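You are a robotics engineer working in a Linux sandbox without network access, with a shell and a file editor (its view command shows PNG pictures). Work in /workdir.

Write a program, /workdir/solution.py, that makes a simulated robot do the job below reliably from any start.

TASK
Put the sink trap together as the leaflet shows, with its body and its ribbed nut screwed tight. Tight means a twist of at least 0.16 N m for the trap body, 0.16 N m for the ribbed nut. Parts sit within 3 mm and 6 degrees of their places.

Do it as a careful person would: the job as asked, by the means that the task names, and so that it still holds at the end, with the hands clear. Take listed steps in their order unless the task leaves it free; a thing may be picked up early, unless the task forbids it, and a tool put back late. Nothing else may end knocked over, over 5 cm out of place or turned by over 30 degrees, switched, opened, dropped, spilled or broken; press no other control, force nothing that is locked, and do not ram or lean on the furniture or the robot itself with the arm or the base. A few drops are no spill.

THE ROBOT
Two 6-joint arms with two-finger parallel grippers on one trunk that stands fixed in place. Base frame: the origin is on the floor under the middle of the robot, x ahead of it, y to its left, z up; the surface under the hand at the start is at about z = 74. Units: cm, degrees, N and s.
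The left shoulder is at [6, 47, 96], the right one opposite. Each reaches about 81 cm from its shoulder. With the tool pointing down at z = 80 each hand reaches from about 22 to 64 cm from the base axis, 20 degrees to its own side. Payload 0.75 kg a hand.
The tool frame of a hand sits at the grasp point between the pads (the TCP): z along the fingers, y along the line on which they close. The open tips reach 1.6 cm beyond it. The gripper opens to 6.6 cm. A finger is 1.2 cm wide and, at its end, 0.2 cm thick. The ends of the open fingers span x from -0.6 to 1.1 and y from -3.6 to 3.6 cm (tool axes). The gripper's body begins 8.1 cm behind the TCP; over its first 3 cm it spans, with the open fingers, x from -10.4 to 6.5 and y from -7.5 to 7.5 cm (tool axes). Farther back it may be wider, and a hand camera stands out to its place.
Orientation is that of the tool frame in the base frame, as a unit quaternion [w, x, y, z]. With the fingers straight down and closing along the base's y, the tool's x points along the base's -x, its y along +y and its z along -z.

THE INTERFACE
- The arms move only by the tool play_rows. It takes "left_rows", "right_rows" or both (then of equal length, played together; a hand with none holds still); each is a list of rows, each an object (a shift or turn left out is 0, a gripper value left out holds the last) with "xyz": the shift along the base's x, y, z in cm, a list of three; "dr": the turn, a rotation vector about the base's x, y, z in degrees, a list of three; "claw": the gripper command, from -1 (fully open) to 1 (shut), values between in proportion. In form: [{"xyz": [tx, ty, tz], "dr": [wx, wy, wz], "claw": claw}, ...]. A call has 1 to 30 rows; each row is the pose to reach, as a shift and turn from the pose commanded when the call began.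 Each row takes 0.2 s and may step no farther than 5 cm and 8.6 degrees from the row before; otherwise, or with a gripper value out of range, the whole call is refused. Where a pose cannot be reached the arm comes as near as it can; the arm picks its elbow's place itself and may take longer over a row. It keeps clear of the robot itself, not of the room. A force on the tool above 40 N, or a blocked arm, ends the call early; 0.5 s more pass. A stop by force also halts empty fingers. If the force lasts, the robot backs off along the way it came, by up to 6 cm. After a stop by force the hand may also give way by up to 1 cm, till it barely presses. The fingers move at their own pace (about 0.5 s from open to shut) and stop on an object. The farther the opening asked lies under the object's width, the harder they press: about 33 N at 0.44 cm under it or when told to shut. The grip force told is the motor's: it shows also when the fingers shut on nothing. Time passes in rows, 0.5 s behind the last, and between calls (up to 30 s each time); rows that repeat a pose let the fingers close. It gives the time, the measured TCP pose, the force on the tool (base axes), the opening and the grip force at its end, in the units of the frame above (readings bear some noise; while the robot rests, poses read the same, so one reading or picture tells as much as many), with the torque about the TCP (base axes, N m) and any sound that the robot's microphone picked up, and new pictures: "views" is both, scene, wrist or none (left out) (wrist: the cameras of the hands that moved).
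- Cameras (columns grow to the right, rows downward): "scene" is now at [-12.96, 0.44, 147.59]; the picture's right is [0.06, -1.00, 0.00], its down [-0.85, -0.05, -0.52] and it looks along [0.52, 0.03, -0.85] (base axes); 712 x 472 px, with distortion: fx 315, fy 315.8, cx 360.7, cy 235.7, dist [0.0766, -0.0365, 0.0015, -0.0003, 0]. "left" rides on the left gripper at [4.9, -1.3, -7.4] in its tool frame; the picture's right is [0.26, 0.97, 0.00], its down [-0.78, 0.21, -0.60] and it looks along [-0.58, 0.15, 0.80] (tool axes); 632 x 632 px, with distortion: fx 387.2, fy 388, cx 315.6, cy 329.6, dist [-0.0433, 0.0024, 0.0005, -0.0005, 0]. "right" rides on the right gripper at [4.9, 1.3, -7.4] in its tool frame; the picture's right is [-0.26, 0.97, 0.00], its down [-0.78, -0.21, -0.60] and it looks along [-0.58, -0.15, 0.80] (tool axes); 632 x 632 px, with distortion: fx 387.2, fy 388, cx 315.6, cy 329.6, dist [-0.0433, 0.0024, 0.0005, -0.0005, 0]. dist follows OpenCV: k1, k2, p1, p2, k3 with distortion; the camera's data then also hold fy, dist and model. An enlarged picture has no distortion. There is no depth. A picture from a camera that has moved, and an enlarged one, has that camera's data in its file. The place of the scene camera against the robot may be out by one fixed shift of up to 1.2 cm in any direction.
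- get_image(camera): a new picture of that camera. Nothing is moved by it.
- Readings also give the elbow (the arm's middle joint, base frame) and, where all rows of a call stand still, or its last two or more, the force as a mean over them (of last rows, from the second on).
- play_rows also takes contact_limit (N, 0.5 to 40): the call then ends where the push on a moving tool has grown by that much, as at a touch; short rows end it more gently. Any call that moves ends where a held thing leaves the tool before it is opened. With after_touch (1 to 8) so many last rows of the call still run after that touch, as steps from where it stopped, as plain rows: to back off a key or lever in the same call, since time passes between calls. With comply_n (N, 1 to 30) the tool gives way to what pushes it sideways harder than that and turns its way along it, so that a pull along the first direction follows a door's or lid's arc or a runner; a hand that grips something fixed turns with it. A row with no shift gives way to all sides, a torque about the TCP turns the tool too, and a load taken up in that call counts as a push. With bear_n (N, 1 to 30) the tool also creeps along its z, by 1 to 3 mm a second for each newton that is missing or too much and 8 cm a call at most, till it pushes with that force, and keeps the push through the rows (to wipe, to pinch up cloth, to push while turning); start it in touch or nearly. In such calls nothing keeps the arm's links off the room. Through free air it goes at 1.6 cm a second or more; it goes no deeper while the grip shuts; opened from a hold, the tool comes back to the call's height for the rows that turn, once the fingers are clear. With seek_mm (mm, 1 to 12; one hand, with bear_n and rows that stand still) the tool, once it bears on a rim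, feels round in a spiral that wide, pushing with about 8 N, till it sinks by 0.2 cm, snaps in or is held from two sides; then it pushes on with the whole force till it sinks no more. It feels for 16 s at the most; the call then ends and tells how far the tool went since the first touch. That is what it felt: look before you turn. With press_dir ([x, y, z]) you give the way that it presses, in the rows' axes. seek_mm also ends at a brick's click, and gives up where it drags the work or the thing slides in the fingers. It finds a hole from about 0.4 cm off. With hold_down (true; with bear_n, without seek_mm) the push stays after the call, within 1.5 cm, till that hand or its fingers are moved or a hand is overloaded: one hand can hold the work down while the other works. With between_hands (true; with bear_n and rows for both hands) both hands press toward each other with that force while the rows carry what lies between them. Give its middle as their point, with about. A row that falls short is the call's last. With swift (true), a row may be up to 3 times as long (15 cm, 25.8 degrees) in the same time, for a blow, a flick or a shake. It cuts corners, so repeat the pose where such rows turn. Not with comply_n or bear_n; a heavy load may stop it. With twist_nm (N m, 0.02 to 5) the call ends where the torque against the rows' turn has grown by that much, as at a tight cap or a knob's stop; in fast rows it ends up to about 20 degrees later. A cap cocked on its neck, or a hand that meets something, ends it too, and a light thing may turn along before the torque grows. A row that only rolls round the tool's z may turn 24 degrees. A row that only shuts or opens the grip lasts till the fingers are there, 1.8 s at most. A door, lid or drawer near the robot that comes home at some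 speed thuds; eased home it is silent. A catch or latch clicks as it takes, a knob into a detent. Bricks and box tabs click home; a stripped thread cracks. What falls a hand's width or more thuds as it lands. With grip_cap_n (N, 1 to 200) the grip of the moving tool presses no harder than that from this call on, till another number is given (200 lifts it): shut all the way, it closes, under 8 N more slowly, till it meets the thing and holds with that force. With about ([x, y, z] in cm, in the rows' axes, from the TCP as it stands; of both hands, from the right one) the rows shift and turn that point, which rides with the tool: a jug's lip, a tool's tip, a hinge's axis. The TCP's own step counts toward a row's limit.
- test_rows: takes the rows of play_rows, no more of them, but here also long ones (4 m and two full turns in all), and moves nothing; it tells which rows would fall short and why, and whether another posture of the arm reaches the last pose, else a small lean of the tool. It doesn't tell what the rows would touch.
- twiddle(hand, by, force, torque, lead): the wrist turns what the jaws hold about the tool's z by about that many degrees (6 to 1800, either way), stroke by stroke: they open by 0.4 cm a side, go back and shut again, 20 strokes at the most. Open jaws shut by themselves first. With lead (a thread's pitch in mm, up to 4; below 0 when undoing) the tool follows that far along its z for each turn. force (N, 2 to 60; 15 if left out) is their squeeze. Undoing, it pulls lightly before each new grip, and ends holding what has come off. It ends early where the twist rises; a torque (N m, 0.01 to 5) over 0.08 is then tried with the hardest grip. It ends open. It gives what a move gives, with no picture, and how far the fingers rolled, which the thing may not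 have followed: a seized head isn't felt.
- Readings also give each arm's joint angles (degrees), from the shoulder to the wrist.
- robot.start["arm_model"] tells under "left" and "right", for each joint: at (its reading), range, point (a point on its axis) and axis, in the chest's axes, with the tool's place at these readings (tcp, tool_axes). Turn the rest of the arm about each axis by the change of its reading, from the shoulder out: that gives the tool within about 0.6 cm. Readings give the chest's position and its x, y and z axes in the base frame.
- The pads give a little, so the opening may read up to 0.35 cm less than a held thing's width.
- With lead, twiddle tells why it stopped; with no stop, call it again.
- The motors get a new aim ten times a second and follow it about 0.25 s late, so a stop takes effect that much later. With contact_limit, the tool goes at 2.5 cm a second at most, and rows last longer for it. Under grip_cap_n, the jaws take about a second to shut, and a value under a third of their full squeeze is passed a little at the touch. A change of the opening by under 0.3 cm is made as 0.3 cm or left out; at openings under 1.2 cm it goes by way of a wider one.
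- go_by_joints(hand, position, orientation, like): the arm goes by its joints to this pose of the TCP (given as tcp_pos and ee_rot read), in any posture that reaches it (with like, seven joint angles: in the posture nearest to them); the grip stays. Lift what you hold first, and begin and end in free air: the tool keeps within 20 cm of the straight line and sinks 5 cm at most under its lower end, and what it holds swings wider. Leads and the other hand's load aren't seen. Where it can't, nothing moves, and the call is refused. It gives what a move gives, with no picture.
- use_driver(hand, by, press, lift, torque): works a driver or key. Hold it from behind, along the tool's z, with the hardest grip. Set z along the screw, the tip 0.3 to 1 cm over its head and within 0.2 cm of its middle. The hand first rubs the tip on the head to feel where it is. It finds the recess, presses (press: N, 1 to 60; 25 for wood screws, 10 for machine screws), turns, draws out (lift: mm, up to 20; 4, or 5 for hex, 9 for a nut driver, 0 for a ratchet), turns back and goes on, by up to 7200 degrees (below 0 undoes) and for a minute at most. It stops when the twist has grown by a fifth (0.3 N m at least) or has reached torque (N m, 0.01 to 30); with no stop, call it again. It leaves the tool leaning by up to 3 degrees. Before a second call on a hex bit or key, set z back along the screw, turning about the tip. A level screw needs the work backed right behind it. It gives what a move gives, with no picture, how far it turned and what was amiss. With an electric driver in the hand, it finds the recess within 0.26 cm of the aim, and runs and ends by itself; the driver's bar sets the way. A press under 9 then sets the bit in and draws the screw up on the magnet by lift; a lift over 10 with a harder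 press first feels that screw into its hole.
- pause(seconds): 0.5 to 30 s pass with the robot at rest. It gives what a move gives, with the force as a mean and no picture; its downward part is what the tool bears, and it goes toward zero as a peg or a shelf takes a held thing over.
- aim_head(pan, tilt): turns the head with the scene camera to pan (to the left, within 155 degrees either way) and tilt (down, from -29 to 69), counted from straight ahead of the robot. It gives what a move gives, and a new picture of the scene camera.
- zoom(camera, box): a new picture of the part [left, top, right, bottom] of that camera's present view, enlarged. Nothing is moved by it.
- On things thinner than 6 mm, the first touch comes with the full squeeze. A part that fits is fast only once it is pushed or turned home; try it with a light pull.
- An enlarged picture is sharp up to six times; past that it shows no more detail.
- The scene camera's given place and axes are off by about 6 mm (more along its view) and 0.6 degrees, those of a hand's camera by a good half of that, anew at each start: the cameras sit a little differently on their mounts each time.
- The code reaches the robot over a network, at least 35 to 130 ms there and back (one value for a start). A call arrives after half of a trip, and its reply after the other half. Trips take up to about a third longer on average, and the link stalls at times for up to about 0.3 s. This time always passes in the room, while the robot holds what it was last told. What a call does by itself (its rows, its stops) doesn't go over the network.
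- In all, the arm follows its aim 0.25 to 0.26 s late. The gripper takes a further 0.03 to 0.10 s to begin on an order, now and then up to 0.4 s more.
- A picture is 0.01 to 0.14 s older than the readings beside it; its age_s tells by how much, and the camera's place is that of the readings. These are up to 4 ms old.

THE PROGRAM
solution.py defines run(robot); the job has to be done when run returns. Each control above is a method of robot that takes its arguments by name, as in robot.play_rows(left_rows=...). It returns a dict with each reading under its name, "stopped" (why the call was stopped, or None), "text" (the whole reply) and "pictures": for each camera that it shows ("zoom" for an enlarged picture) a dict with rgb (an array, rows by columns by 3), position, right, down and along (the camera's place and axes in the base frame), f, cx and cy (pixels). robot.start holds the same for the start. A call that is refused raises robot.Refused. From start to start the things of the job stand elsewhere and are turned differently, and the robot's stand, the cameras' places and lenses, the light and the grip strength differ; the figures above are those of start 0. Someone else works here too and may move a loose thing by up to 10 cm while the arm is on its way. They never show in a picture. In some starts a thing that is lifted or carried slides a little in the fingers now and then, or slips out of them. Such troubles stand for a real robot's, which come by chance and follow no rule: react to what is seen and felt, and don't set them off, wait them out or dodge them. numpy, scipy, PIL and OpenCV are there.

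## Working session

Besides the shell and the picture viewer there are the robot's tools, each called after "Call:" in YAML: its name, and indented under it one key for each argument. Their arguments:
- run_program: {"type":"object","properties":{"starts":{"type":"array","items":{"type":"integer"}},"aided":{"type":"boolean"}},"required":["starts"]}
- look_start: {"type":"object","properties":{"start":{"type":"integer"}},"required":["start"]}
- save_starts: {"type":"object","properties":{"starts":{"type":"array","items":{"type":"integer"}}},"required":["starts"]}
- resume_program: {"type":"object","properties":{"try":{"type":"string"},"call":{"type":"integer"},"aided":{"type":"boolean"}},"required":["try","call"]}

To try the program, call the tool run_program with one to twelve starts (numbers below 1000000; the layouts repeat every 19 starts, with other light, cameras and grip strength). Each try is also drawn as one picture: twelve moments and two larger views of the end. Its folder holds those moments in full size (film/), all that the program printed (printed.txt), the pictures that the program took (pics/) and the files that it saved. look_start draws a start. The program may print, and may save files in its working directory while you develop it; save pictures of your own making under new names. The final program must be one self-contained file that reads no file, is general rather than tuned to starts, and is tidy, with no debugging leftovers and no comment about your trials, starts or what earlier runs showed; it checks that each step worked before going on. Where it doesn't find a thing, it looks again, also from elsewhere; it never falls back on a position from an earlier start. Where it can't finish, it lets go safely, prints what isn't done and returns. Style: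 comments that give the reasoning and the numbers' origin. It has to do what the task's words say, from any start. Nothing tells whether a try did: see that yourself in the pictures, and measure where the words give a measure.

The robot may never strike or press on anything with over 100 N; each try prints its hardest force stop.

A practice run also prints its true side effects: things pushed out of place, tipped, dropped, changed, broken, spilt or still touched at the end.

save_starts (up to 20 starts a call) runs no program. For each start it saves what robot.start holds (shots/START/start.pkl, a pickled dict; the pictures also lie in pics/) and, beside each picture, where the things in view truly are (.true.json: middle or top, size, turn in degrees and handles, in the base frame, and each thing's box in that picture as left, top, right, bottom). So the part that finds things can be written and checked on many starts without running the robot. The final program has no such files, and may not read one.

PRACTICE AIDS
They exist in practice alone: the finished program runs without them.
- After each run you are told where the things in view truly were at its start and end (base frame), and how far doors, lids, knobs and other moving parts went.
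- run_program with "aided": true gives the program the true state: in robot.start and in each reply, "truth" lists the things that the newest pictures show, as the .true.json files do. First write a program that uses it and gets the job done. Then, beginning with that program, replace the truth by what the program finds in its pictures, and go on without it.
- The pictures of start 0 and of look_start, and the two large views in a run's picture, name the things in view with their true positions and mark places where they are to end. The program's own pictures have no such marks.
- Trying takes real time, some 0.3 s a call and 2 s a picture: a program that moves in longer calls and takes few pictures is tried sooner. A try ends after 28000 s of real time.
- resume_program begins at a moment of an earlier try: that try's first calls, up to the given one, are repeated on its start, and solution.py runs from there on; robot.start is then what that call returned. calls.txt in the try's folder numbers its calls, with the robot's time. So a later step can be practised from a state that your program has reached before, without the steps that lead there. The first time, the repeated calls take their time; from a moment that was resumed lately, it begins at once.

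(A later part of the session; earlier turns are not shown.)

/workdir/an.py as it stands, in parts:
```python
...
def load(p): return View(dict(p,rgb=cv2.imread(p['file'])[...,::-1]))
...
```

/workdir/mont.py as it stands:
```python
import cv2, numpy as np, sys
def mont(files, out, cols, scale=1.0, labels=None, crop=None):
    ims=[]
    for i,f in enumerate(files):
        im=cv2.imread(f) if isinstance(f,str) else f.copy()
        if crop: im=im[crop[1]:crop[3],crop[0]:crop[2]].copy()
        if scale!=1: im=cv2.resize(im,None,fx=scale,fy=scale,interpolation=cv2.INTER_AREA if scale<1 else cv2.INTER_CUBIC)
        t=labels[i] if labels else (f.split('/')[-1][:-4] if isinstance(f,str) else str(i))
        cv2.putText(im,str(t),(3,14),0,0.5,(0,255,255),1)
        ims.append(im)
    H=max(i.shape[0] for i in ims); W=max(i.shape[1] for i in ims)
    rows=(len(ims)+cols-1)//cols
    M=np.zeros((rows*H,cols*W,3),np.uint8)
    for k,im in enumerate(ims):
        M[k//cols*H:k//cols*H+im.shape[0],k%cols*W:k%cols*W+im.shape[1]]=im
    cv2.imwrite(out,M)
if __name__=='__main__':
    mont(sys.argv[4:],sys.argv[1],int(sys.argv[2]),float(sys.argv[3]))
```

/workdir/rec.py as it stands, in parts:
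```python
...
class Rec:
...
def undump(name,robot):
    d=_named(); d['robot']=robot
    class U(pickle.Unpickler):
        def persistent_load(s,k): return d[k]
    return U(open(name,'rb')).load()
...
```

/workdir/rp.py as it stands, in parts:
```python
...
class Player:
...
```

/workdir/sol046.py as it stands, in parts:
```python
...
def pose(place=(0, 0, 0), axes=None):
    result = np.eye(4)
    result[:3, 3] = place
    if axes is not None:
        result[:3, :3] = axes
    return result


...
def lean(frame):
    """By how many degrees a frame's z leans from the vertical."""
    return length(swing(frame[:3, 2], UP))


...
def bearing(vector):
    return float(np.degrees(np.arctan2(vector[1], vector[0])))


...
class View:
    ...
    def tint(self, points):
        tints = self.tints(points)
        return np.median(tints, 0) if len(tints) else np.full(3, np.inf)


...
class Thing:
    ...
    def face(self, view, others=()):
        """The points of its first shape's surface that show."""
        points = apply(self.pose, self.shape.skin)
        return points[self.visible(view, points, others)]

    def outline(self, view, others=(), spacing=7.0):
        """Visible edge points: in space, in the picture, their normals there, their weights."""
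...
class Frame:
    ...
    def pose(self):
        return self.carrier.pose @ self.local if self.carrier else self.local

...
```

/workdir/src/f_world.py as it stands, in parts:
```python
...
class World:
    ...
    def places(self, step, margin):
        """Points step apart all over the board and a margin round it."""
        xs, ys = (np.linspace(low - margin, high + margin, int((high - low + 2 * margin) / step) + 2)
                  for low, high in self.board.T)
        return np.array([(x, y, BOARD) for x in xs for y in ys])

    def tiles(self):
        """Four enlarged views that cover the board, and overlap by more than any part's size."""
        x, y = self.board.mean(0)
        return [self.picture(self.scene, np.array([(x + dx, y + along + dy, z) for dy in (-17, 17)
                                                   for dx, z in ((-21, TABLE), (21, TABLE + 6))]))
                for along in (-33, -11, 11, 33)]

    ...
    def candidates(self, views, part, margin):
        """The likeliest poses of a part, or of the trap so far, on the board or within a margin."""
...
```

```bash
cd /workdir; cat src/i_job.py
```

```text
# ------------------------------------------------------------------------------------------
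# The job.
# ------------------------------------------------------------------------------------------
# What each part goes onto, and the heights on that at which it enters and comes to rest.
JOINTS = {BASKET: (BOWL, 5.6, 0.35), SEAL: (BOWL, 5.6, 4.2), BODY: (BOWL, 5.6, 5.5), PIPE: (BODY, 8.0, 5.8),
          WASHER: (PIPE, 8.5, 2.2), NUT: (PIPE, 6.58, 1.9), SOCKET: (PIPE, 8.5, 6.7),
          GRID: (SOCKET, 4.0, 2.42), STOPPER: (GRID, 1.8, 0.25)}
THREADS, PITCH = {BODY: 0.9, NUT: 0.9}, 0.3     # how far the screwed parts sink, and in one turn
# For each ring: the radius of the tube that it goes over, how deep its far side is hooked behind
# that, by how much that side keeps clear on the way down, and how far it is then drawn beyond snug.
HOOKS = {SEAL: (2.5, 0.35, 0.15, 0.03), WASHER: (1.6, 0.2, 0.25, 0.17)}
# The task asks for 0.16 N m.  The roll joint's own friction adds up to 0.05 to the reading, and
# its noise is some 0.02, so a reading of 0.25 is safely tight, and 0.32 is aimed at.
TIGHT, FIRM = 0.25, 0.32
STROKE = 300        # degrees; the roll joint has 344
TRIES = 8           # for each step; setting a part down to take it anew is one of them


def seat_of(part):
    """The place on its support nearest to where a part is; a screwed one may be on its way down."""
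    rest = JOINTS[part.shape][2]
    height = np.clip(part.local[2, 3], rest - THREADS.get(part.shape, 0), rest)
    return pose(height * UP, yaw(bearing(part.local[:3, 0])))


class Job(Hands):
    def support(self, part):
        return self.parts[JOINTS[part.shape][0]]

    def top(self):
        """The point on the trap's axis that is level with its highest part."""
        height = max(apply(part.pose, part.shape.height * UP)[2] for part in self.trap())
        return np.r_[self.parts[BOWL].pose[:2, 3], height]

    def cameras(self, arm):
        return [arm.camera, self.scene if arm.other.parked else arm.other.camera]

    def prepare(self):
        for arm in self.arms:
            arm.settle()
            self.move(arm, arm.by_joints(arm.angles, arm.solve(arm.parking)))
            arm.parked = True
        self.find_board()
        self.survey()
        for arm in self.arms:
            self.calibrate(arm)
        self.find_board()       # the scene camera's error is known by now, too
        self.survey()
        # Each ring lies on two bars that run along x, 1 cm past it on either side.
        self.bars = [self.parts[ring].pose[:3, 3] + [(x * (ring.radius + 1), y * ring.radius, -0.1)
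                                                     for x in np.linspace(-1, 1, 9) for y in (-0.42, 0.42)]
                     for ring in RINGS if self.parts[ring].found]
        self.prepared = True

    def stand(self, bowl):
        """The trap is built where both hands reach it and have room; the bowl is taken there."""
        self.site = bowl.pose[:3, 3]
        best = min(self.places(1.0, -4.2), key=self.site_cost)
        # Moving it is worth a small gain at first, and only a large one once it is loaded.
        if lean(bowl.pose) > 3 or self.site_cost(self.site) > self.site_cost(best) + (4 if bowl.fitted else 0.7):
            goals = spins(pose(best))
            plan = self.plan(bowl, bowl.pose, goals, 0)
            if plan.arm or len(self.trap()) < 2:    # a loaded one that can't be taken is left where it is
                self.site, bowl.fitted = best, len(self.trap()) > 1
                return self.shift(bowl, plan if plan.arm else self.relay(bowl, goals))
        bowl.fitted = True

    def add(self, part):
        """Take a part to the trap, by way of the board if no one grip serves at both ends."""
        support, (_, entry, rest) = self.support(part), JOINTS[part.shape]
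        if not self.stuck(part):
            goals = spins(upright(support.pose) @ pose((entry + 0.7 if part.shape in RINGS else rest) * UP))
            lift = self.top()[2] + 2 - goals[0][2, 3]
            if part.shape is PIPE and lean(part.pose) > 45 and part.pose[0, 2] > 0:     # its ends are alike
                part.local = part.local @ pose(PIPE.height * UP, pitch(180))
            plan = self.plan(part, part.pose, goals, lift)
            # A cost of 6 is a grip with 6 mm of room, or at the limit of a joint and rolled as well.
            relay = self.relay(part, goals, lift, plan.cost - 2) if plan.cost > 6 else Plan()
            if relay.arm or not plan.arm:
                return self.shift(part, relay)
            arm = plan.arm
            self.pick(part, plan)
            self.go(arm, pose(lift * UP) @ plan.goal @ inverse(part.local), sinking=True)
            self.observe_from(arm.other, apply(support.pose, support.shape.height * UP))
            (self.hook if part.shape in RINGS else self.insert)(arm, plan.goal)
            self.release(arm, support)
            self.withdraw(arm)
            self.inspect(part, self.cameras(arm))
        # A seal that has stuck on the thread may look like one that is down, so it is always pushed.
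        if self.stuck(part) and (part.shape is SEAL or not part.fitted):
            self.coax(part)
        if not part.fitted:
            raise Trouble(f"the {part.shape.name} isn't in its place")

    def stuck(self, part):
        """Is this a ring that is nearly round its tube?  One that hangs beside it is taken up again."""
        middle = apply(part.local, part.shape.middle)
        return (part.shape in RINGS and part.carrier and lean(part.local) < 25
                and length(middle[:2]) < 0.55 and middle[2] < JOINTS[part.shape][1] + 0.45)

    def sight_support(self, views, support, shares=(1, 5)):
        """The trap is loose on the board and its upper parts have play, so a touch shifts them."""
        bowl = self.parts[BOWL]
        for share in shares:
            self.belief.loosen(bowl, [0.07 * share, 0.07 * share, 0, 0, 0, 0])
            if self.sight(views, support, [[0.01, 0.01, 0.01, 0.4 * share, 0.4 * share, 0]], support.local[:3, 3]):
                return True
        return False

    def aim(self, arm, shares=(1, 5)):
        """Measure the load against the mouth of its support, with both hands' cameras."""
        part, support = arm.load, self.support(arm.load)
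        points = apply(support.pose, support.shape.skin)
        views = self.watch(arm, self.cameras(arm), corners(points[points[:, 2] > points[:, 2].max() - 6], 0.5))
        if not views or not self.sight_support(views, support, shares):
            raise Trouble(f"the {part.shape.name} isn't seen over the {support.shape.name}")

    def insert(self, arm, goal):
        """Lower the load into its support.  The tightest fits have 0.5 mm of play, so it may land
        on the rim; then it goes up and tries again, later on a little off the measured axis."""
        part, support, (_, entry, rest) = arm.load, self.support(arm.load), JOINTS[arm.load.shape]

        def mark(height):
            return apply(support.pose, height * UP) + aside

        def sink(height, **options):
            return arm.glide(mark(height), part.local[:3, 3], **options)
        self.aim(arm)
        for aside in [0, 0, *(0.07 * heading(angle) for angle in range(0, 1000, 144))]:
            axes = turn(swing(goal[:3, 2], support.pose[:3, 2])) @ goal[:3, :3]
            self.move(arm, arm.run_up(pose(mark(entry + 1.3), axes) @ inverse(part.local)), sinking=True)
            sink(entry + 0.25)
            self.aim(arm)
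            depth = max(entry - 0.6, rest)
            sink(depth)
            if part.pose[2, 3] < mark(depth)[2] + 0.25:
                # It is only let down, not pressed: the loose trap would rock.
                return sink(rest + 0.1, within=0.1)
        raise Trouble(f"the {part.shape.name} doesn't go in")

    def hook_pose(self, arm, goal):
        """The tool's pose in which a ring is tilted by 8 mm across, its far side down behind the
        tube.  Also that side's inner edge in the tool frame, the way from it to the fingers (which
        is across the arm), and the tilt as a rotation vector."""
        ring, (tube, depth, _, _) = arm.load, HOOKS[arm.load.shape]
        rim = apply(self.support(ring).pose, JOINTS[ring.shape][1] * UP)
        pinched = unit(apply(inverse(ring.local), PINCH) * [1, 1, 0])
        way = np.cross(UP, heading(bearing(rim - arm.shoulder)))
        way *= np.sign(way @ goal[:3, :3] @ pinched)
        tilt = np.degrees(0.4 / tube) * np.cross(way, UP)
        tool = pose(axes=turn(tilt) @ yaw(bearing(way) - bearing(pinched))) @ inverse(ring.local)
        edge = apply(ring.local, -ring.shape.solids[0].start[:, 0].min() * pinched)
        return pose(rim - tube * way - depth * UP - apply(tool, edge)) @ tool, edge, way, tilt

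    def hook(self, arm, goal):
        """A ring has 0.5 mm of play, and a finger inside it.  Its far side is hooked behind the tube
        and drawn snug, which centres it.  Only if it is then seen round the tube is it let go.  That
        finger has to stay over the rim: caught between ring and tube, it would lift the ring off."""
        ring, support, entry = arm.load, self.support(arm.load), JOINTS[arm.load.shape][1]
        _, _, loose, snug = HOOKS[ring.shape]
        for _ in range(4):
            for height in (2.5, 1.3):
                self.aim(arm)
                tool, edge, way, tilt = self.hook_pose(arm, goal)
                hover = pose(height * UP - loose * way) @ tool
                self.move(arm, arm.straight(arm.pose, hover)[:-1] + arm.run_up(hover), sinking=True)
            arm.glide(apply(tool, edge) - loose * way, edge, within=0.05)
            arm.sidestep(apply(tool, edge) + snug * way, edge)
            if ring.shape is WASHER:
                # Small and tall, it would jam at this tilt, so it is rocked nearly level, with the
                # fingertips down on the rim.  Its far side is to stay 3.5 mm down.
                tips = skin(fingers_at(arm.width), np.eye(4))
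                free = apply(inverse(ring.local), tips)[:, 2].min()
                vector = (np.clip(0.35 - free, 0.05, 0.4) / 0.8 - 1) * tilt
                level = about(apply(arm.pose, edge), vector) @ arm.pose
                arm.rock(edge, vector, apply(level, tips)[:, 2].min() - apply(support.pose, entry * UP)[2])
            self.aim(arm, shares=(5,))
            over = inverse(support.pose) @ ring.pose
            if length(over[:2, 3]) < 0.2 and apply(over, ring.shape.skin)[:, 2].min() < entry - 0.12:
                return
            self.withdraw(arm, 2.5)
        raise Trouble(f"the {ring.shape.name} doesn't go over the {support.shape.name}")

    def coax(self, ring):
        """Bring down a ring that has stuck at a slant: the fingertips slide down both sides of the
        tube, one of them onto the ring's high side."""
        support, (_, entry, rest) = self.support(ring), JOINTS[ring.shape]
        width, low = 2 * HOOKS[ring.shape][0] + 0.2, heading(bearing(ring.pose[:3, 2]))
        tips = apply(support.pose, (rest + ring.shape.height + 0.45) * UP)
        tools = [pose(tips - axes @ PINCH, axes) for slant in (10, 20, 30) for side in range(0, 360, 15)
                 for axes in [yaw(side) @ pitch(-slant) @ DOWN]]
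        choices = [(min(lean(ring.local) / 3, 3) * (1 - abs(tool[:3, 1] @ low)) + 2 * (1 + tool[2, 2]), tool, (), tool)
                   for tool in tools]
        under = [part for part in self.trap() if part is not ring]
        _, tool, arm = min(((*Room(self, arm, under, [ring]).best(choices, width, entry - rest + 1), arm)
                            for arm in self.arms), key=lambda choice: choice[0])
        if tool is None:
            raise Trouble(f"there is no way to push the {ring.shape.name} down")

        def sink(height, aside):
            """The lowest corner of the fingertips is 0.45 cm under their middle."""
            self.go(arm, pose(apply(support.pose, (entry + 2.5) * UP) + aside - tips) @ tool, sinking=True)
            self.sight_support([self.picture(camera, corners(skin(ring.members, ring.pose), 3))
                                for camera in self.cameras(arm)], support)
            arm.glide(apply(support.pose, (entry + 0.6) * UP) + aside, PINCH)
            arm.glide(apply(support.pose, (height + 0.45) * UP) + aside, PINCH, within=0.06)
        if arm.other.parked:
            self.observe_from(arm.other, tips)
        if ring.shape is SEAL and length(ring.local[:2, 3]) > 0.15:
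            # Its high side lies on the rim; it comes off that once the low side is flush with the bowl.
            arm.open_to(WIDEST)
            sink(rest - 0.4, 0.2 * low)
            arm.open_to(2 * BOWL.radius - 0.15)
            arm.open_to(WIDEST)
            self.withdraw(arm, 4)
        arm.open_to(width)
        sink(rest + ring.shape.height, 0.04 * low)
        arm.open_to(width + 1.2)
        self.withdraw(arm, entry - rest + 1.5)
        self.inspect(ring, self.cameras(arm))

    def tinted(self, views, ring):
        """A ring's outline is much like that of what it lies against, so its colour has to tell: for
        each view, the share of its core line that looks more like the ring than like its support."""
        support, shares = self.support(ring), []
        expected = np.subtract(TINTS[ring.shape], TINTS[support.shape])
        core = apply(ring.pose, [WALLS[ring.shape] * heading(angle) + ring.shape.middle for angle in range(0, 360, 8)])
        for view in views:
            first, *others = self.in_the_way(view.camera, ring)
            shown = core[first.visible(view, core, others)]
            behind = support.thing().face(view, self.in_the_way(view.camera, support))
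            if len(shown) > 5 and len(behind) > 3:
                tints = view.tints(shown) - view.tint(behind)
                shares.append(np.mean(tint_misfit(tints, expected) < tint_misfit(tints, 0)))
        return shares or [0.0]

    def perch(self, views, part):
        """Measure a part that has stuck on its way in, or hangs on the rim.  Returns if it is there."""
        (_, entry, rest), seat, middle = JOINTS[part.shape], seat_of(part)[:3, :3], part.shape.middle
        guesses = [pose(height * UP, seat) for height in np.arange(rest + 0.5, entry + 0.7, 0.5)]
        for (tilt, aside), angle, sunk in itertools.product(((14, 0.1), (26, 0.4), (42, 0.8)), range(0, 360, 30), (0, 0.6)):
            guesses.append(about(middle + entry * UP, tilt * heading(angle), aside * heading(angle - 90) - sunk * UP)
                           @ pose(entry * UP, seat))

        def colour():
            return np.mean(self.tinted(views, part)) if part.shape in RINGS else 1.0

        def promise(guess):
            part.local = guess
            slides = [slide_search(view, part.thing(), self.in_the_way(view.camera, part), 0.25) for view in views]
            return np.mean([found[0][0] if found else 0 for found in slides]) + colour()
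        before, outcomes = self.belief.copy(), []
        for guess in sorted(guesses, key=promise)[-6:]:
            self.belief.revert(before)
            if self.measure_from([guess], [0.25, 0.25, 0.3, 5, 5, 10], views, part) and colour() > 0.65:
                matches = [thing.match for view in views for thing in [self.fit(view, part)] if thing]
                outcomes.append((np.mean(matches or [0]) + colour(), self.belief.copy()))
        self.belief.revert(max(outcomes, key=lambda outcome: outcome[0])[1] if outcomes else before)
        return bool(outcomes)

    def inspect(self, part, cameras, leeway=1.0):
        """See whether a part is in its place on the trap, somewhere else on it, or not there."""
        support, (_, entry, rest) = self.support(part), JOINTS[part.shape]
        if part.carrier is not support:
            part.local, part.carrier = pose(rest * UP), support
        part.local, part.found = seat_of(part), True
        region = np.r_[skin(part.members, part.pose), skin(part.members, support.pose @ pose(entry * UP)),
                       apply(support.pose, support.shape.skin)]
        views = [self.picture(camera, corners(region, 0.8)) for camera in cameras]
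        self.sight_support(views, support)
        seated = (self.measure_from([part.local], [0.06, 0.06, 0.15, 1.5, 1.5, 6], views, part)
                  and (part.shape not in RINGS or min(self.tinted(views, part)) > 0.8))
        part.found = seated or self.perch(views, part)
        # The task allows 3 mm and 6 degrees; the rest is left for the measurement.
        miss = inverse(seat_of(part)) @ part.local
        part.fitted = part.found and length(miss[:3, 3]) < 0.25 * leeway and lean(miss) < 4.5 * leeway
        if not part.found:
            self.lose(part)

    def review(self, part):
        """After a mishap: has the part got onto the trap, and are the ones before it still on?
        Those were seen in their places before, so only a plain change counts."""
        cameras = [arm.camera for arm in self.arms if self.observe_from(arm, self.top() - 3 * UP)] or [self.scene]
        for camera in cameras:
            self.look_round(self.picture(camera))
        if part.carrier or not part.found:
            self.inspect(part, cameras)
        # Whatever is still on the trap shows that the parts under it are, too.
        for other in self.trap()[:0:-1]:
            if part.carrier or other.tight:
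                break
            self.inspect(other, cameras, leeway=2.5)
            part = other
        for arm in self.arms:
            self.park(arm)

    def screw(self, part):
        """Turn a part down its thread, stroke by stroke, with the tool upright on its axis."""
        arm = self.arms[np.argmin(self.reaches(part.pose[:3, 3]))]
        tips, home = PINCH * UP, JOINTS[part.shape][2] - THREADS[part.shape]

        def over(height, way=1):
            tool = pose(apply(part.pose, GRIPS[part.shape][1] * UP) + height * UP + tips, DOWN)
            return tool @ pose(axes=yaw(-way * STROKE / 2 - arm.solve(tool)[5] + arm.offset.value[5]))
        arm.open_to(opening(part.shape))
        self.go(arm, over(3))
        self.observe_from(arm.other, apply(part.pose, part.pivot))
        twist = 0.0
        for _ in range(8):      # three turns make four strokes
            self.inspect(part, self.cameras(arm))
            if not part.fitted:
                raise Trouble(f"the {part.shape.name} isn't on its thread")
            if twist > TIGHT and part.local[2, 3] < home + 0.2:
                break
            way = -1 if twist > TIGHT else 1        # one that binds before it is down is cocked
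            self.go(arm, over(2, way), sinking=True)
            arm.glide(apply(over(0, way), tips), tips)
            twist = self.stroke(arm, part, way)
            self.withdraw(arm, 2.6)
        else:
            raise Trouble(f"the {part.shape.name} doesn't get tight")
        part.tight = twist
        # At the last the whole trap turns on the board, and the outlet with it.
        body = self.parts[BODY]
        views = [self.picture(camera, corners(apply(body.pose, BODY.centre)[None], 8)) for camera in self.cameras(arm)]
        self.measure_from([seat_of(body) @ pose(axes=yaw(angle)) for angle in range(-90, 21, 15)],
                          [0.05, 0.05, 0.05, 0.3, 0.3, 6], views, body)
        self.withdraw(arm)

    def stroke(self, arm, part, way):
        """Grip, turn once and let go.  Returns the twist if the thread came to its end, else 0.
        No hand fits under this one to hold the bowl; pressed down with 18 N, its rubber foot
        holds about 0.25 N m, and then slips, so that the thread can't be overtightened."""
        arm.open_to(0.0)
        if not fits_width(arm, part.shape):
            raise Trouble(f"the fingers didn't get the {part.shape.name}")
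        start, twist = arm.read[5], 0.0
        step = way * STROKE / 5 * (ROLL + PITCH / 360 * arm.sinking(arm.angles))
        arm.send([arm.command + arm.push(18)] * 2)
        for _ in range(5):
            turned = arm.send([arm.command + step] * 2, twist_nm=0.25 if way > 0 else 0.5)
            if not turned or arm.twist > 0.2:
                twist = self.tighten(arm) if way > 0 else 0.0
                break
        arm.settle()
        arm.open_to(opening(part.shape))
        angle = arm.read[5] - start
        part.local = part.local @ pose(-angle / 360 * PITCH * UP, yaw(-angle))
        self.belief.loosen(self.parts[BOWL], [0.2, 0.2, 0, 0, 0, 0])
        return twist

    def tighten(self, arm):
        """Press harder, but well under the stop at 40 N, and tug in steps of 6 degrees; the foot
        creeps away from smaller ones.  Returns the mean of the two highest twists read."""
        arm.settle()
        arm.send([arm.command + arm.push(24)] * 2)
        twists = [0.0, 0.0]
        while (len(twists) < 8 and np.mean(twists[-2:]) < FIRM and arm.read[5] < HIGHEST[5] - 6
               and arm.send([arm.command + 6 * ROLL])):
            twists = sorted(twists + [arm.twist])
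        return float(np.mean(twists[-2:]))

    def left_to_do(self):
        """The steps that remain, in the leaflet's order, as (name, method, part)."""
        bowl = self.parts[BOWL]
        steps = [("stand the bowl", self.stand, bowl)] * (not bowl.fitted or length(bowl.pose[:3, 3] - self.site) > 3)
        for shape in PARTS[1:]:
            part = self.parts[shape]
            steps += [(f"fit the {shape.name}", self.add, part)] * (not part.fitted)
            steps += [(f"screw the {shape.name} tight", self.screw, part)] * (shape in THREADS and not part.tight)
        return steps

    def advance(self, troubled):
        """Look at how things stand, and do the next step."""
        if not self.prepared:
            return self.prepare()
        # The trap leaned under the touches of the last step; by now it stands straight again.
        bowl = self.parts[BOWL]
        if bowl.fitted and 1 < lean(bowl.pose) < 20:
            bowl.local = resting(BOWL, upright(bowl.pose)[:3, :3], bowl.pose[:3, 3])
            self.belief.forget(bowl, [0.4, 0.4, 0.02, 0.1, 0.1, 3])
        for part in self.trap()[1:]:
            part.local = seat_of(part)
            self.belief.forget(part, [0.02, 0.02, 0.02, 0.7, 0.7, 3], part.local[:3, 3])
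        self.survey()
        part = self.left_to_do()[0][2]
        if troubled and part is not bowl and bowl.found:
            self.review(part)
        for _, step, part in self.left_to_do()[:1]:
            for needed in (bowl, part):
                if not needed.found:
                    self.comb(needed)
                if not needed.found:
                    raise Trouble(f"the {needed.shape.name} isn't to be found")
            # A part that stands within 2 cm of the trap would soon be out of the hands' reach.
            for other in self.parts.values() if part is not bowl else ():
                if (other.found and not other.carrier and other not in (part, bowl) and not other.shifted
                        and gap([(BOWL, np.eye(4))], bowl.pose, skin(other.members, other.pose)) < 2):
                    other.shifted = True
                    return self.shift(other, self.relay(other))
            step(part)

    def recover(self):
        for arm in self.arms:
            for anywhere in (False, False, True):
                with contextlib.suppress(Trouble):
                    self.free(arm, anywhere)
                    break

    def work(self, troubled=False):
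        tries = collections.Counter()
        while self.left_to_do() and tries[name := self.left_to_do()[0][0]] < TRIES:
            tries[name] += 1
            try:
                self.advance(troubled)
                troubled = False
            except Trouble as trouble:
                print(f"To {name}: {trouble}.")
                troubled = True
                if self.board is not None:
                    self.recover()
        for arm in self.arms if self.board is not None else ():
            with contextlib.suppress(Trouble):
                self.park(arm)


def run(robot):
    job = Job(robot)
    job.work()
    if job.left_to_do():
        print("Not done:", ", ".join(name for name, _, _ in job.left_to_do()) + ".")
    else:
        print("The trap is together; the twists read", ", ".join(
            f"{job.parts[shape].tight:.2f} N m at the {shape.name}" for shape in THREADS) + ".")
```

```bash
cd /workdir; cat rec.py; cat rp.py; cat t11.py; cat off.py; head -45 runs/048_start30/calls.txt | cut -c1-150
```

```text
# ---- dev only: recorder / checkpoints / logging
import pickle, os, glob, io, traceback, time as _time
np.set_printoptions(precision=2,suppress=True,linewidth=220)
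DRAW=False; TROUBLED=False
def LOG(*a): print(*a,file=open('out.txt','a'))
class Rec:
    def __init__(s,robot):
        s.r=robot; s.start=robot.start; s.Refused=robot.Refused; s.log=[]; s.truth={}; s.n=0; s.t=0; s.fmax=0; s.keep('start',{},robot.start)
    def keep(s,name,kw,r):
        c=dict(r); c['pictures']={k:{a:b for a,b in p.items() if a!='rgb'} for k,p in r.get('pictures',{}).items()}; c.pop('text',None)
        s.log.append((name,kw,c)); s.t=r.get('time_s',s.t)
        for t in r.get('truth') or []: s.truth[t['name'].split()[-1]]=dict(t,n=s.n)
        for l in (r.get('text') or '').split('\n'):
            if any(w in l for w in ('sound','heard','thud','crack','click')) or (l.startswith('stopped') and 'torque grew' not in l): LOG('  !!',s.n,name,l[:200])
    def __getattr__(s,name):
        def call(**kw):
            s.n+=1
            try: r=getattr(s.r,name)(**kw)
            except s.Refused as e: LOG('  !! refused',s.n,name,str(e)[:300]); raise
            s.keep(name,kw,r); return r
        return call
    def save(s): pickle.dump(s.log,open('log.pkl','wb'))
def _named():
    d={k:v for k,v in globals().items() if isinstance(v,(Shape,type))}
    d['F1'],d['F-1']=FINGERS[1],FINGERS[-1]; return d
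def dump(W,what,name):
    ids={id(v):k for k,v in _named().items() if not isinstance(v,type) or v.__module__==World.__module__}; ids[id(W.robot)]='robot'
    class P(pickle.Pickler):
        def persistent_id(s,o): return ids.get(id(o))
        def reducer_override(s,o):
            if id(type(o)) in ids and not isinstance(o,type):
                d=dict(o.__dict__)
                if isinstance(o,View): d['_edges']={}; d['_layers']={}; d['rgb']=None
                return object.__new__,(type(o),),d
            return NotImplemented
    P(open(name,'wb')).dump(what)
def undump(name,robot):
    d=_named(); d['robot']=robot
    class U(pickle.Unpickler):
        def persistent_load(s,k): return d[k]
    return U(open(name,'rb')).load()
def checkpoint(W,label):
    W.arms[0].call(W.robot.pause,seconds=0.5)
    r=W.robot; key='%.2f_%.2f_%.2f'%(r.t,*r.log[-1][2]['left_tcp_pos'][:2])
    dump(W,(W,r.truth,r.n),f'state_{key}.pkl'); LOG('== %s  t %.1f n %d (call %d)'%(label,r.t,r.n,len(r.log)-1))
def restore(robot):
    if not robot.start.get('time_s'): return None
    key='%.2f_%.2f_%.2f'%(robot.start['time_s'],*robot.start['left_tcp_pos'][:2]); fs=sorted(glob.glob(f'/workdir/runs/*/state_{key}.pkl'))
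    if not fs: fs=sorted(glob.glob('/workdir/runs/*/state_%.2f_*.pkl'%robot.start['time_s']))
    W,T,n=undump(fs[-1],robot); robot.truth={**T,**robot.truth}; robot.n=n
    for a in W.arms: a.note(robot.start)
    return W
def tr(W,*names):
    return ' '.join('%s%s t%d z%.1f%s'%(n[:4],t['centre'][:2],t['tilt'],t['foot_top_z'][0],'' if W.robot.n-t['n']<4 else '?') for n in names for t in [W.robot.truth.get(n)] if t)
def _wrap(cls,name):
    def deco(f):
        old=getattr(cls,name); setattr(cls,name,lambda self,*a,**k: f(old,self,*a,**k))
    return deco
@_wrap(World,'fit')
def _(old,self,view,part):
    t=old(self,view,part); self._fit=t and (t.match,t.seen); return t
@_wrap(World,'measure')
def _(old,self,view,part):
    before=part.pose; ok=old(self,view,part); d=Thing(part.members,before).motion_to(part.pose)
    LOG('     m',self.robot.n,view.camera.name,part.shape.name,{True:'+',False:'-',None:'?'}[ok],'%.2f/%.0f'%(self._fit or (0,0)),d[:3],'rot %.1f lean %.1f'%(length(d[3:]),lean(part.pose)),part.pose[:3,3])
    view.pose=view.camera.pose
    if DRAW or ok is False:
        im=cv2.cvtColor(view.rgb,cv2.COLOR_RGB2BGR)
        for u,v in part.thing().outline(view,self.in_the_way(view.camera,part))[1]: cv2.circle(im,(int(u*8),int(v*8)),6,(0,0,255),-1,16,3)
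        cv2.imwrite('m%04d_%s_%s.jpg'%(self.robot.n,view.camera.name,part.shape.name),im)
    return ok
@_wrap(World,'search')
def _(old,self,views,parts,**k):
    old(self,views,parts,**k)
    if parts: LOG('  search',self.robot.n,*['%s%s l%.0f'%(p.shape.name[:4],p.pose[:2,3],lean(p.pose)) if p.found else '**'+p.shape.name for p in parts])
@_wrap(Arm,'shift')
def _(old,self,steps,**k):
    old(self,steps,**k)
    if getattr(self,'_goal',None) is not None:
        self._trace.append('%.0f,%.0f,%.0f(%.0f|%.0f)'%(*(100*(self._goal[0]-apply(self.pose,self._goal[1]))@yaw(self.angles[0])),100*self.behind(),self.force[2]))
@_wrap(Arm,'glide')
def _(old,self,goal,point,**k):
    self._goal=(goal,point); self._trace=['%.0f,%.0f,%.0f(|%.0f)'%(*(100*(goal-apply(self.pose,point))@yaw(self.angles[0])),self.force[2])]
    ok=old(self,goal,point,**k); self._goal=None
    LOG('    glide',self.robot.n,ok,*self._trace); return ok
@_wrap(Hands,'pick')
def _(old,self,part,plan):
    g=plan.grip; LOG('  pick',part.shape.name,plan.arm.side,'cost %.1f slant %.0f'%(plan.cost,-np.degrees(np.arctan2(g[2,0],-g[2,2]))),'q',plan.arm.solve(part.pose@g).round(0),'->',plan.arm.solve(plan.goal@g).round(0),plan.goal[:3,3],tr(self,part.shape.name))
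    old(self,part,plan); LOG('  held',self.robot.n,plan.arm.width,'lean %.1f'%lean(part.pose),tr(self,part.shape.name))
@_wrap(Job,'aim')
def _(old,self,arm,**k):
    old(self,arm,**k); p=arm.load; s=self.support(p); rel=inverse(s.pose)@p.pose
    LOG('   aim',self.robot.n,rel[:3,3]@s.pose[:3,:3].T@yaw(arm.angles[0]),'lean %.1f'%lean(rel),tr(self,p.shape.name,s.shape.name))
@_wrap(Job,'inspect')
def _(old,self,part,cameras,**k):
    dump(self,(self,part,cameras,len(self.robot.log)),'insp_%04d_%s.pkl'%(self.robot.n,part.shape.name))
    old(self,part,cameras,**k); LOG('  inspect',self.robot.n,part.shape.name,part.found,part.fitted,part.local[:3,3],'lean %.1f'%lean(part.local),tr(self,part.shape.name,self.support(part).shape.name))
@_wrap(Job,'stroke')
def _(old,self,arm,part,way):
    k=len(self.robot.log); t=old(self,arm,part,way)
    LOG('  stroke',self.robot.n,way,'%.2f'%t,*['%.0f:%.2f/%.0f'%(c[arm.side+'_joint angles'][6],-Rotation.from_quat(np.roll(c[arm.side+'_ee_rot'],-1)).as_matrix()[:,2]@c[arm.side+'_torque'],length(c[arm.side+'_force'])) for _,_,c in self.robot.log[k:]]); return t
@_wrap(Job,'advance')
def _(old,self,troubled):
    checkpoint(self,self.left_to_do()[0][0]+(' (again)' if troubled else ''))
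    try: old(self,troubled)
    except Trouble as e: LOG('  TROUBLE',self.robot.n,e); raise
@_wrap(Job,'prepare')
def _(old,self):
    old(self); LOG('  board',self.board.mean(0),tr(self,'board'),*[a.offset.value for a in self.arms])
    LOG('  errors',*['%s%s'%(s.name[:3],(p.pose[:2,3]-self.robot.truth[s.name]['centre'][:2]).round(1)) for s,p in self.parts.items() if s.name in self.robot.truth and s is not BODY])
_Job=Job
def run(robot):
    robot=Rec(robot); t0=_time.time()
    try:
        job=restore(robot) or Job(robot); job.work(*[True]*(TROUBLED and bool(robot.start.get('time_s'))))
        print('left:',[n for n,_,_ in job.left_to_do()][:1],'twists',[round(job.parts[s].tight,2) for s in THREADS],'calls',robot.n,'t',robot.t,'real %.0f'%(_time.time()-t0))
    except Exception: LOG(traceback.format_exc()); print(traceback.format_exc()[-600:])
    finally: robot.save()
# full replay of a recorded run
import pickle,glob,json,sys,os,cv2
def loadpic(f):
    d=json.load(open(f[:-4]+'.json')); d['rgb']=cv2.imread(f)[:,:,::-1].copy(); return d
class End(BaseException): pass
class Player:
    class Refused(Exception): pass
    cache={}
    def __init__(s,d,k=1):
        if d not in s.cache:
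            log=pickle.load(open(d+'/log.pkl','rb'))
            fs=sorted(glob.glob(d+'/pics/*.png'),key=lambda f:int(os.path.basename(f).split('_')[0]))
            calls=[i for i,(n,_,c) in enumerate(log) if i and c['pictures']]
            s.cache[d]=log,dict(zip(calls,fs[-len(calls):]))
        s.log,s.files=s.cache[d]; s.k=k; s.d=d; s.start=dict(s.log[0][2]); s.last=10**9
        if k==1: s.start['pictures']={c:dict(p,rgb=loadpic(f'{d}/pics/000_{c}.png')['rgb']) for c,p in s.start['pictures'].items()}
    def __getattr__(s,name):
        def call(**kw):
            if s.k>=min(len(s.log),s.last): raise End()
            n,k,c=s.log[s.k]
            if n!=name: print('diverged',s.k,n,name); raise End()
            c=dict(c); c['pictures']={a:dict(p,rgb=cv2.imread(s.files[s.k])[:,:,::-1].copy()) for a,p in c['pictures'].items()}
            s.k+=1; return c
        return call
if __name__=='__main__':
    d=os.path.abspath(sorted(glob.glob('runs/*'+sys.argv[1]))[-1])
    exec(''.join(open(f).read() for f in sorted(glob.glob('/workdir/src/*.py')))+open('rec.py').read())
    os.makedirs(d+'/re',exist_ok=True); os.chdir(d+'/re')
    p=Player(d); p.last=int(sys.argv[2]) if len(sys.argv)>2 else 10**9
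    Rec.save=lambda s:None
    try: run(p)
    except End: print('end',p.k)
exec(open('off.py').read())
from multiprocessing import Pool
def one(d):
    t0=time.time(); r=Replay(d); W=Job(r)
    for a in W.arms: a.note(r.last)
    W.find_board(); c=np.array(r.truth['board']['centre']); views=W.tiles(); out=[]
    cand=W.candidates; allf=[]
    def spy(v,p,m):
        f=list(cand(v,p,m)); allf.extend(f); return f
    W.candidates=spy; W.search(views,W.missing())
    e=np.median([p.pose[:3,3]-truepose(r.truth[s.name])[:3,3] for s,p in W.parts.items()],0)
    for s,p in W.parts.items():
        T=truepose(r.truth[s.name])
        good=lambda P: length((P[:3,3]-T[:3,3]-e)[:2])<1.2 and (P[:3,2]@T[:3,2]>.9) and (s is not BODY or P[:3,0]@T[:3,0]>.9) or (s is PIPE and 0)
        tr=max([(f[0]-.2)*f[2].seen**.5 for f in allf if f[1] is p and good(f[2].pose)]+[0]); fa=max([(f[0]-.2)*f[2].seen**.5 for f in allf if f[1] is p and not good(f[2].pose)]+[0])
        out.append('%s%s %.0f/%.0f'%('' if p.found and good(p.pose) else '**',s.name[:3],10*tr,10*fa)+('' if p.found and good(p.pose) else '(%s %s %.0f)'%(p.found,p.pose[:3,3]-T[:3,3]-e,lean(p.pose))))
    return '%s %.0fs %s %s'%(d[-7:],time.time()-t0,W.board.mean(0)-c[:2],' '.join(out))
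with Pool(os.cpu_count()) as p:
    for l in p.map(one,sorted(glob.glob(sys.argv[1] if len(sys.argv)>1 else 'runs/038_*'))): print(l)
# offline helpers: a fake robot that replays the survey pictures of a run
import pickle,glob,json,sys,time,os
exec(''.join(open(f).read() for f in sorted(glob.glob('/workdir/src/*.py'))))
np.set_printoptions(precision=2,suppress=True,linewidth=200)
def loadpic(f):
    d=json.load(open(f[:-4]+'.json')); d['rgb']=cv2.imread(f)[:,:,::-1].copy(); return d
def truepose(t):
    c=np.array(t['centre'])
    if not t['name'].endswith('body') or t['tilt']<45: return pose([c[0],c[1],t['foot_top_z'][0]])
    A=yaw(t['yaw'])@turn([90,0,0])@yaw(-11)
    return pose(c-A@[1.43,0,4],A)
class Replay:
    class Refused(Exception): pass
    def __init__(s,d):
        s.log=pickle.load(open(d+'/log.pkl','rb')); s.start=dict(s.log[0][2]); s.d=d
        s.start['pictures']={k:loadpic(f'{d}/pics/000_{k}.png') for k in ('left','right','scene')}
        s.scene=sorted(glob.glob(d+'/pics/*_scene.png')); s.zooms=sorted(glob.glob(d+'/pics/*_zoom.png'))[:4]; s.k=0
        s.truth={}
        for n,k,c in s.log[:12]:
            for t in c.get('truth') or []: s.truth.setdefault(t['name'].split()[-1],t)
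        s.last=[c for n,k,c in s.log[:6] if n=='play_rows'][-1]
    def go_by_joints(s,**k): return s.last
    def play_rows(s,**k): return s.last
    def aim_head(s,**k): return {'pictures':{'scene':loadpic(s.scene[1])}}
    def get_image(s,**k): return {'pictures':{'scene':loadpic(s.scene[2])}}
    def zoom(s,**k):
        s.k+=1; return {'pictures':{'zoom':loadpic(s.zooms[(s.k-1)%4])}}
def draw(view,things,name):
    im=cv2.cvtColor(view.rgb,cv2.COLOR_RGB2BGR)
    for t in things:
        for u,v in t.outline(view,things)[1]: cv2.circle(im,(int(u*8),int(v*8)),5,(0,0,255),-1,16,3)
    cv2.imwrite(name,im)
1 1.1 s aim_head
2 2.2 s pause
3 3.0 s go_by_joints
4 7.0 s play_rows
5 7.8 s go_by_joints
6 10.8 s play_rows
7 10.8 s get_image
8 10.9 s zoom
9 11.0 s zoom
10 11.1 s zoom
11 11.2 s zoom
12 34.9 s play_rows
13 34.9 s get_image
14 38.5 s play_rows
15 38.6 s get_image
16 41.6 s play_rows
17 41.7 s get_image
18 46.5 s play_rows
19 46.5 s get_image
20 49.8 s play_rows
21 51.0 s play_rows
22 51.1 s get_image
23 54.5 s play_rows
24 54.5 s get_image
25 58.0 s play_rows
26 58.1 s get_image
27 62.9 s play_rows
28 62.9 s get_image
29 66.4 s play_rows
30 66.5 s get_image
31 66.6 s zoom
32 66.7 s zoom
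33 66.8 s zoom
34 66.8 s zoom
35 75.8 s pause
36 75.9 s zoom
37 76.0 s zoom
38 76.0 s zoom
39 76.1 s zoom
40 85.5 s play_rows
41 91.9 s play_rows
42 92.0 s zoom
43 94.9 s play_rows
44 95.0 s zoom
45 96.5 s play_rows
```

```bash
cd /workdir; cat pm.py; python3 pm.py 048_start30 31-34 2 1.0; python3 - <<'E'
import json
for i in range(19):
    t=json.load(open(f'shots/{i}/pics/000_scene.true.json'))['things']
    d={x['name']:x for x in t}
    b=d['prep board']['centre']; y=d.get('trap body')
    print(i,b[:2],y and (y['centre'],y['tilt'],y['yaw'],y['foot_top_z']), 'leaf',d.get('leaflet',{}).get('centre'), [ (k,v['centre'],v['tilt']) for k,v in d.items() if v['tilt']>1 and k!='trap body'])
E
```

```text
# pm.py RUN a b [cols scale] : montage of the pictures of calls a..b
import sys,glob,pickle,os
from mont import mont
d=sorted(glob.glob('runs/*'+sys.argv[1]))[-1]
log=pickle.load(open(d+'/log.pkl','rb'))
fs=sorted(glob.glob(d+'/pics/*.png'),key=lambda f:int(os.path.basename(f).split('_')[0]))
fs=[f for f in fs if not os.path.basename(f).startswith('000_')]
calls=[i for i,(n,k,c) in enumerate(log) if i and c['pictures']]
fs=fs[-len(calls):]
off=int(os.environ.get('OFF',0))
want=[]
for a in sys.argv[2].split(','):
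    lo,hi=(a.split('-')*2)[:2]; want+=list(range(int(lo),int(hi)+1))
sel=[(i+off,f) for i,f in zip(calls,fs) if i+off in want]
print(len(calls),len(fs),[(i,os.path.basename(f)) for i,f in sel])
mont([f for _,f in sel],'v/m.png',int(sys.argv[3]) if len(sys.argv)>3 else 4,float(sys.argv[4]) if len(sys.argv)>4 else 0.55,labels=[i for i,_ in sel])
149 149 [(31, '037_zoom.png'), (32, '038_zoom.png'), (33, '039_zoom.png'), (34, '040_zoom.png')]
0 [38.0, -3.5] ([37.2, 7.7, 77.4], 90, -85.0, [73.7, 81.1]) leaf [67.9, 5.2, 87.3] []
1 [38.0, 1.5] ([49.1, 17.2, 77.4], 90, 6.0, [73.7, 81.1]) leaf [68.3, 0.1, 87.3] []
2 [43.0, -8.5] ([56.4, 21.6, 77.4], 90, -147.0, [73.7, 81.1]) leaf [70.8, -16.8, 87.3] []
3 [43.0, -8.5] ([38.0, 25.7, 77.4], 90, -127.0, [73.7, 81.1]) leaf [73.4, -3.2, 87.3] []
4 [43.0, 1.5] ([56.1, 31.9, 77.4], 90, 51.0, [73.7, 81.1]) leaf [72.1, 0.4, 87.3] [('ribbed nut', [44.0, -41.9, 75.8], 19)]
5 [43.0, -3.5] ([46.8, 9.8, 77.4], 90, 162.0, [73.7, 81.1]) leaf None []
6 [43.0, 1.5] ([48.4, 21.4, 77.4], 90, -71.0, [73.7, 81.1]) leaf [72.3, 9.1, 87.3] []
7 [38.0, 1.5] ([51.2, 38.6, 77.4], 90, 83.0, [73.7, 81.1]) leaf None []
8 [48.0, -8.5] ([50.8, 0.7, 77.4], 90, -22.0, [73.7, 81.1]) leaf None []
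9 [43.0, -3.5] ([54.3, 29.3, 77.4], 90, -180.0, [73.7, 81.1]) leaf [73.1, 5.5, 87.3] []
10 [43.0, -3.5] ([34.1, 25.7, 77.4], 90, 136.0, [73.7, 81.1]) leaf [72.0, -10.3, 87.3] []
11 [38.0, -3.5] ([55.7, 29.9, 77.2], 93, 23.0, [72.7, 81.7]) leaf [69.1, -2.8, 87.3] []
12 [43.0, 1.5] ([45.4, 23.2, 77.4], 90, 86.0, [73.7, 81.1]) leaf None []
13 [43.0, -3.5] ([48.1, 29.6, 77.4], 90, 66.0, [73.7, 81.1]) leaf [70.6, -8.6, 87.3] []
14 [38.0, 1.5] ([38.7, 22.7, 77.4], 90, -139.0, [73.7, 81.1]) leaf [67.2, -0.2, 87.3] []
15 [43.0, -8.5] ([53.8, 14.1, 77.4], 90, -36.0, [73.7, 81.1]) leaf [71.3, -3.4, 87.3] []
16 [53.0, 1.5] ([56.5, 21.9, 77.4], 90, 16.0, [73.7, 81.1]) leaf None []
17 [38.0, 1.5] ([41.3, 20.6, 77.4], 90, -33.0, [73.7, 81.1]) leaf [67.8, 9.0, 87.3] []
18 [43.0, -3.5] ([44.0, 22.2, 77.4], 90, 13.0, [73.7, 81.1]) leaf [73.3, 4.1, 87.3] []
```

View /workdir/v/m.png

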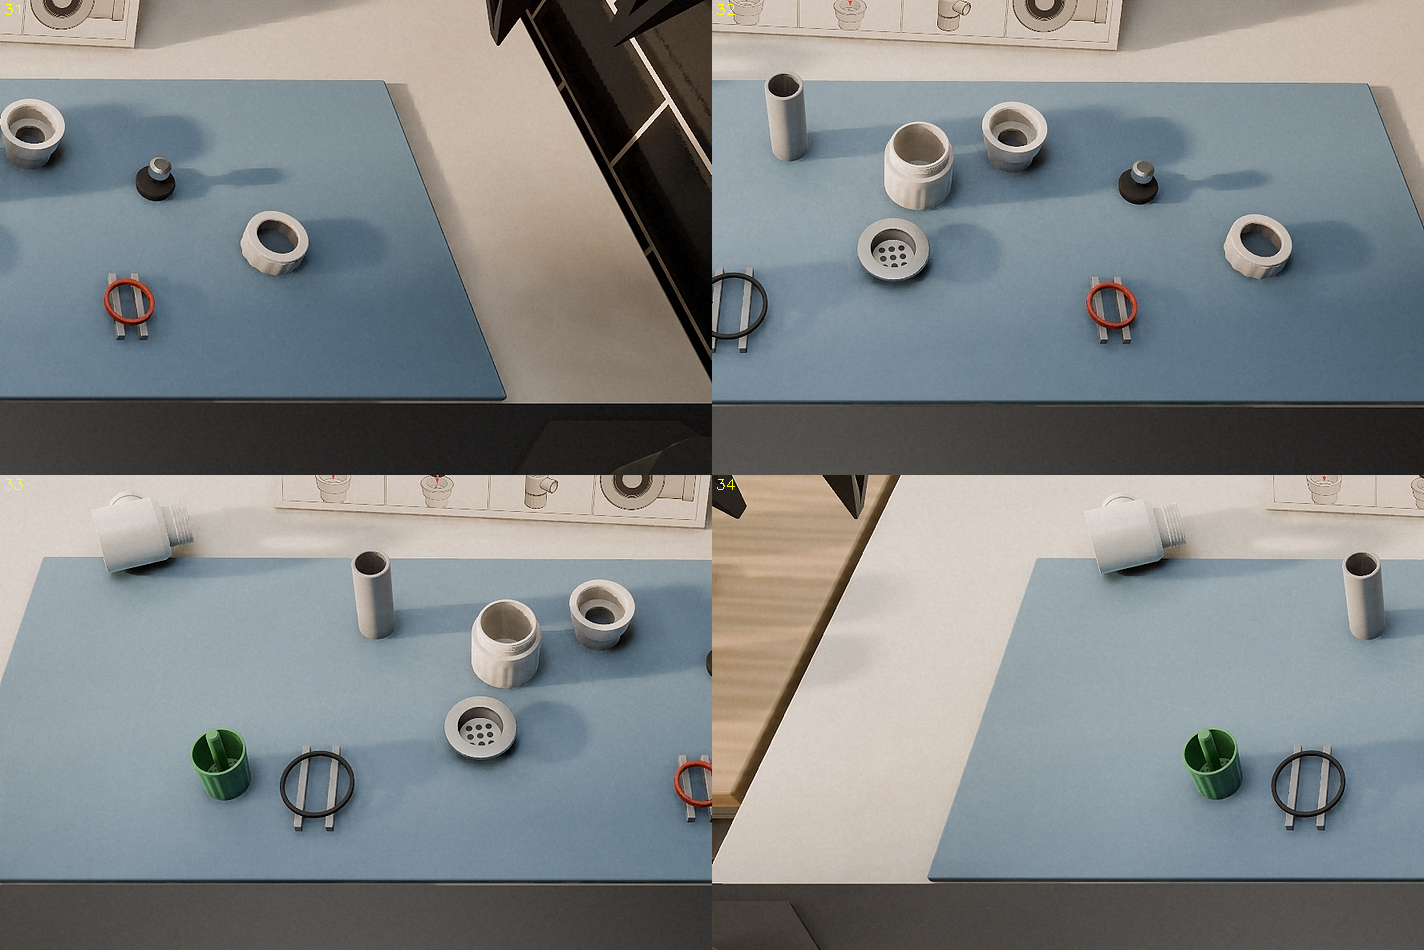

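```bash
cd /workdir; cat > t20.py <<'E'
# search test on the survey of a recorded run (state after prepare): t20.py RUN [part]
import sys,glob,os,time
from rp import Player,End
exec(''.join(open(f).read() for f in sorted(glob.glob('/workdir/src/*.py')))+open('rec.py').read())
LOG=lambda *a:None
def load(d):
    f=sorted(glob.glob(d+'/state_*.pkl'),key=lambda f:float(os.path.basename(f).split('_')[1]))[1]
    p=Player(d); r=Rec(p); W,T,n=undump(f,r); p.k=n+1
    return W,T
def draw(view,things,name,crop=None):
    im=cv2.cvtColor(view.rgb,cv2.COLOR_RGB2BGR)
    for t,c in things:
        for u,v in t.outline(view,(),4)[1]: cv2.circle(im,(int(u*8),int(v*8)),4,c,-1,16,3)
    cv2.imwrite(name,im)
if __name__=='__main__':
  for d in sorted(glob.glob('runs/*'+sys.argv[1])):
    W,T=load(d); views=W.tiles(); name=(sys.argv[2:] or ['body'])[0]
    part=[p for s,p in W.parts.items() if s.name==name][0]; part.found=False
    t0=time.time(); fits=sorted(W.candidates(views,part,2.0),key=lambda f:-f[0])
    print(d,T[name]['centre'],T[name]['tilt'],'%.1fs'%(time.time()-t0))
    for m,_,t,v in fits[:8]: print('   %.2f match %.2f least %.2f seen %.0f'%(m,t.match,t.least_match,t.seen),t.middle,'lean %.0f bear %.0f outlet z %.2f'%(lean(t.pose),bearing(t.pose[:3,2]),t.pose[2,0]),'tint',v.tint(t.face(v))-v.tint(W.places(2,-1)))
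E
OMP_NUM_THREADS=1 python3 t20.py 048_start30;  OMP_NUM_THREADS=1 python3 t20.py 047_start11
```

```text
runs/048_start30 [55.7, 30.0, 77.2] 93 7.7s
   0.22 match 0.31 least 0.23 seen 40 [ 57.   -15.66  78.76] lean 25 bear -8 outlet z -0.41 tint [ 0.22  0.27 -0.02]
   0.18 match 0.30 least 0.17 seen 36 [ 57.09 -15.4   78.57] lean 27 bear -2 outlet z -0.45 tint [ 0.22  0.27 -0.01]
   0.17 match 0.24 least 0.22 seen 88 [39.87 -4.04 78.8 ] lean 0 bear -176 outlet z 0.00 tint [-0.01  0.27 -0.01]
   0.16 match 0.22 least 0.18 seen 87 [40.32 -3.94 78.8 ] lean 0 bear 71 outlet z -0.00 tint [ 0.04  0.26 -0.01]
   0.16 match 0.23 least 0.16 seen 89 [40.47 -3.96 78.8 ] lean 0 bear 56 outlet z -0.00 tint [ 0.09  0.25 -0.01]
   0.15 match 0.25 least 0.12 seen 74 [ 50.21 -13.29  77.75] lean 88 bear -7 outlet z -0.19 tint [ 0.16  0.25 -0.01]
   0.15 match 0.22 least 0.17 seen 103 [40.5  -3.99 78.8 ] lean 0 bear -25 outlet z 0.00 tint [ 0.02  0.27 -0.01]
   0.15 match 0.22 least 0.14 seen 76 [ 49.39 -13.89  77.75] lean 89 bear -23 outlet z -0.26 tint [ 0.15  0.24 -0.01]
runs/047_start11 [55.7, 29.9, 77.2] 93 7.5s
   0.21 match 0.30 least 0.26 seen 65 [ 56.94 -14.36  78.49] lean 7 bear -115 outlet z 0.05 tint [ 0.03  0.3  -0.01]
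   0.21 match 0.30 least 0.26 seen 66 [ 56.94 -14.38  78.49] lean 7 bear -119 outlet z 0.06 tint [ 0.03  0.3  -0.01]
   0.20 match 0.32 least 0.26 seen 58 [ 57.   -14.33  78.56] lean 5 bear -47 outlet z -0.06 tint [-0.    0.29 -0.01]
   0.20 match 0.29 least 0.25 seen 63 [ 56.95 -14.37  78.49] lean 7 bear -114 outlet z 0.02 tint [-0.    0.3  -0.01]
   0.18 match 0.27 least 0.22 seen 49 [ 56.79 -14.54  78.75] lean 27 bear -6 outlet z -0.44 tint [ 0.08  0.29 -0.01]
   0.17 match 0.26 least 0.21 seen 50 [ 56.8  -14.55  78.74] lean 26 bear -4 outlet z -0.43 tint [ 0.08  0.3  -0.01]
   0.16 match 0.24 least 0.16 seen 81 [ 56.85 -14.59  78.6 ] lean 5 bear -149 outlet z -0.04 tint [ 0.12  0.29 -0.01]
   0.16 match 0.24 least 0.13 seen 76 [ 49.58 -12.62  77.76] lean 90 bear -9 outlet z -0.18 tint [ 0.09  0.26 -0.01]
```

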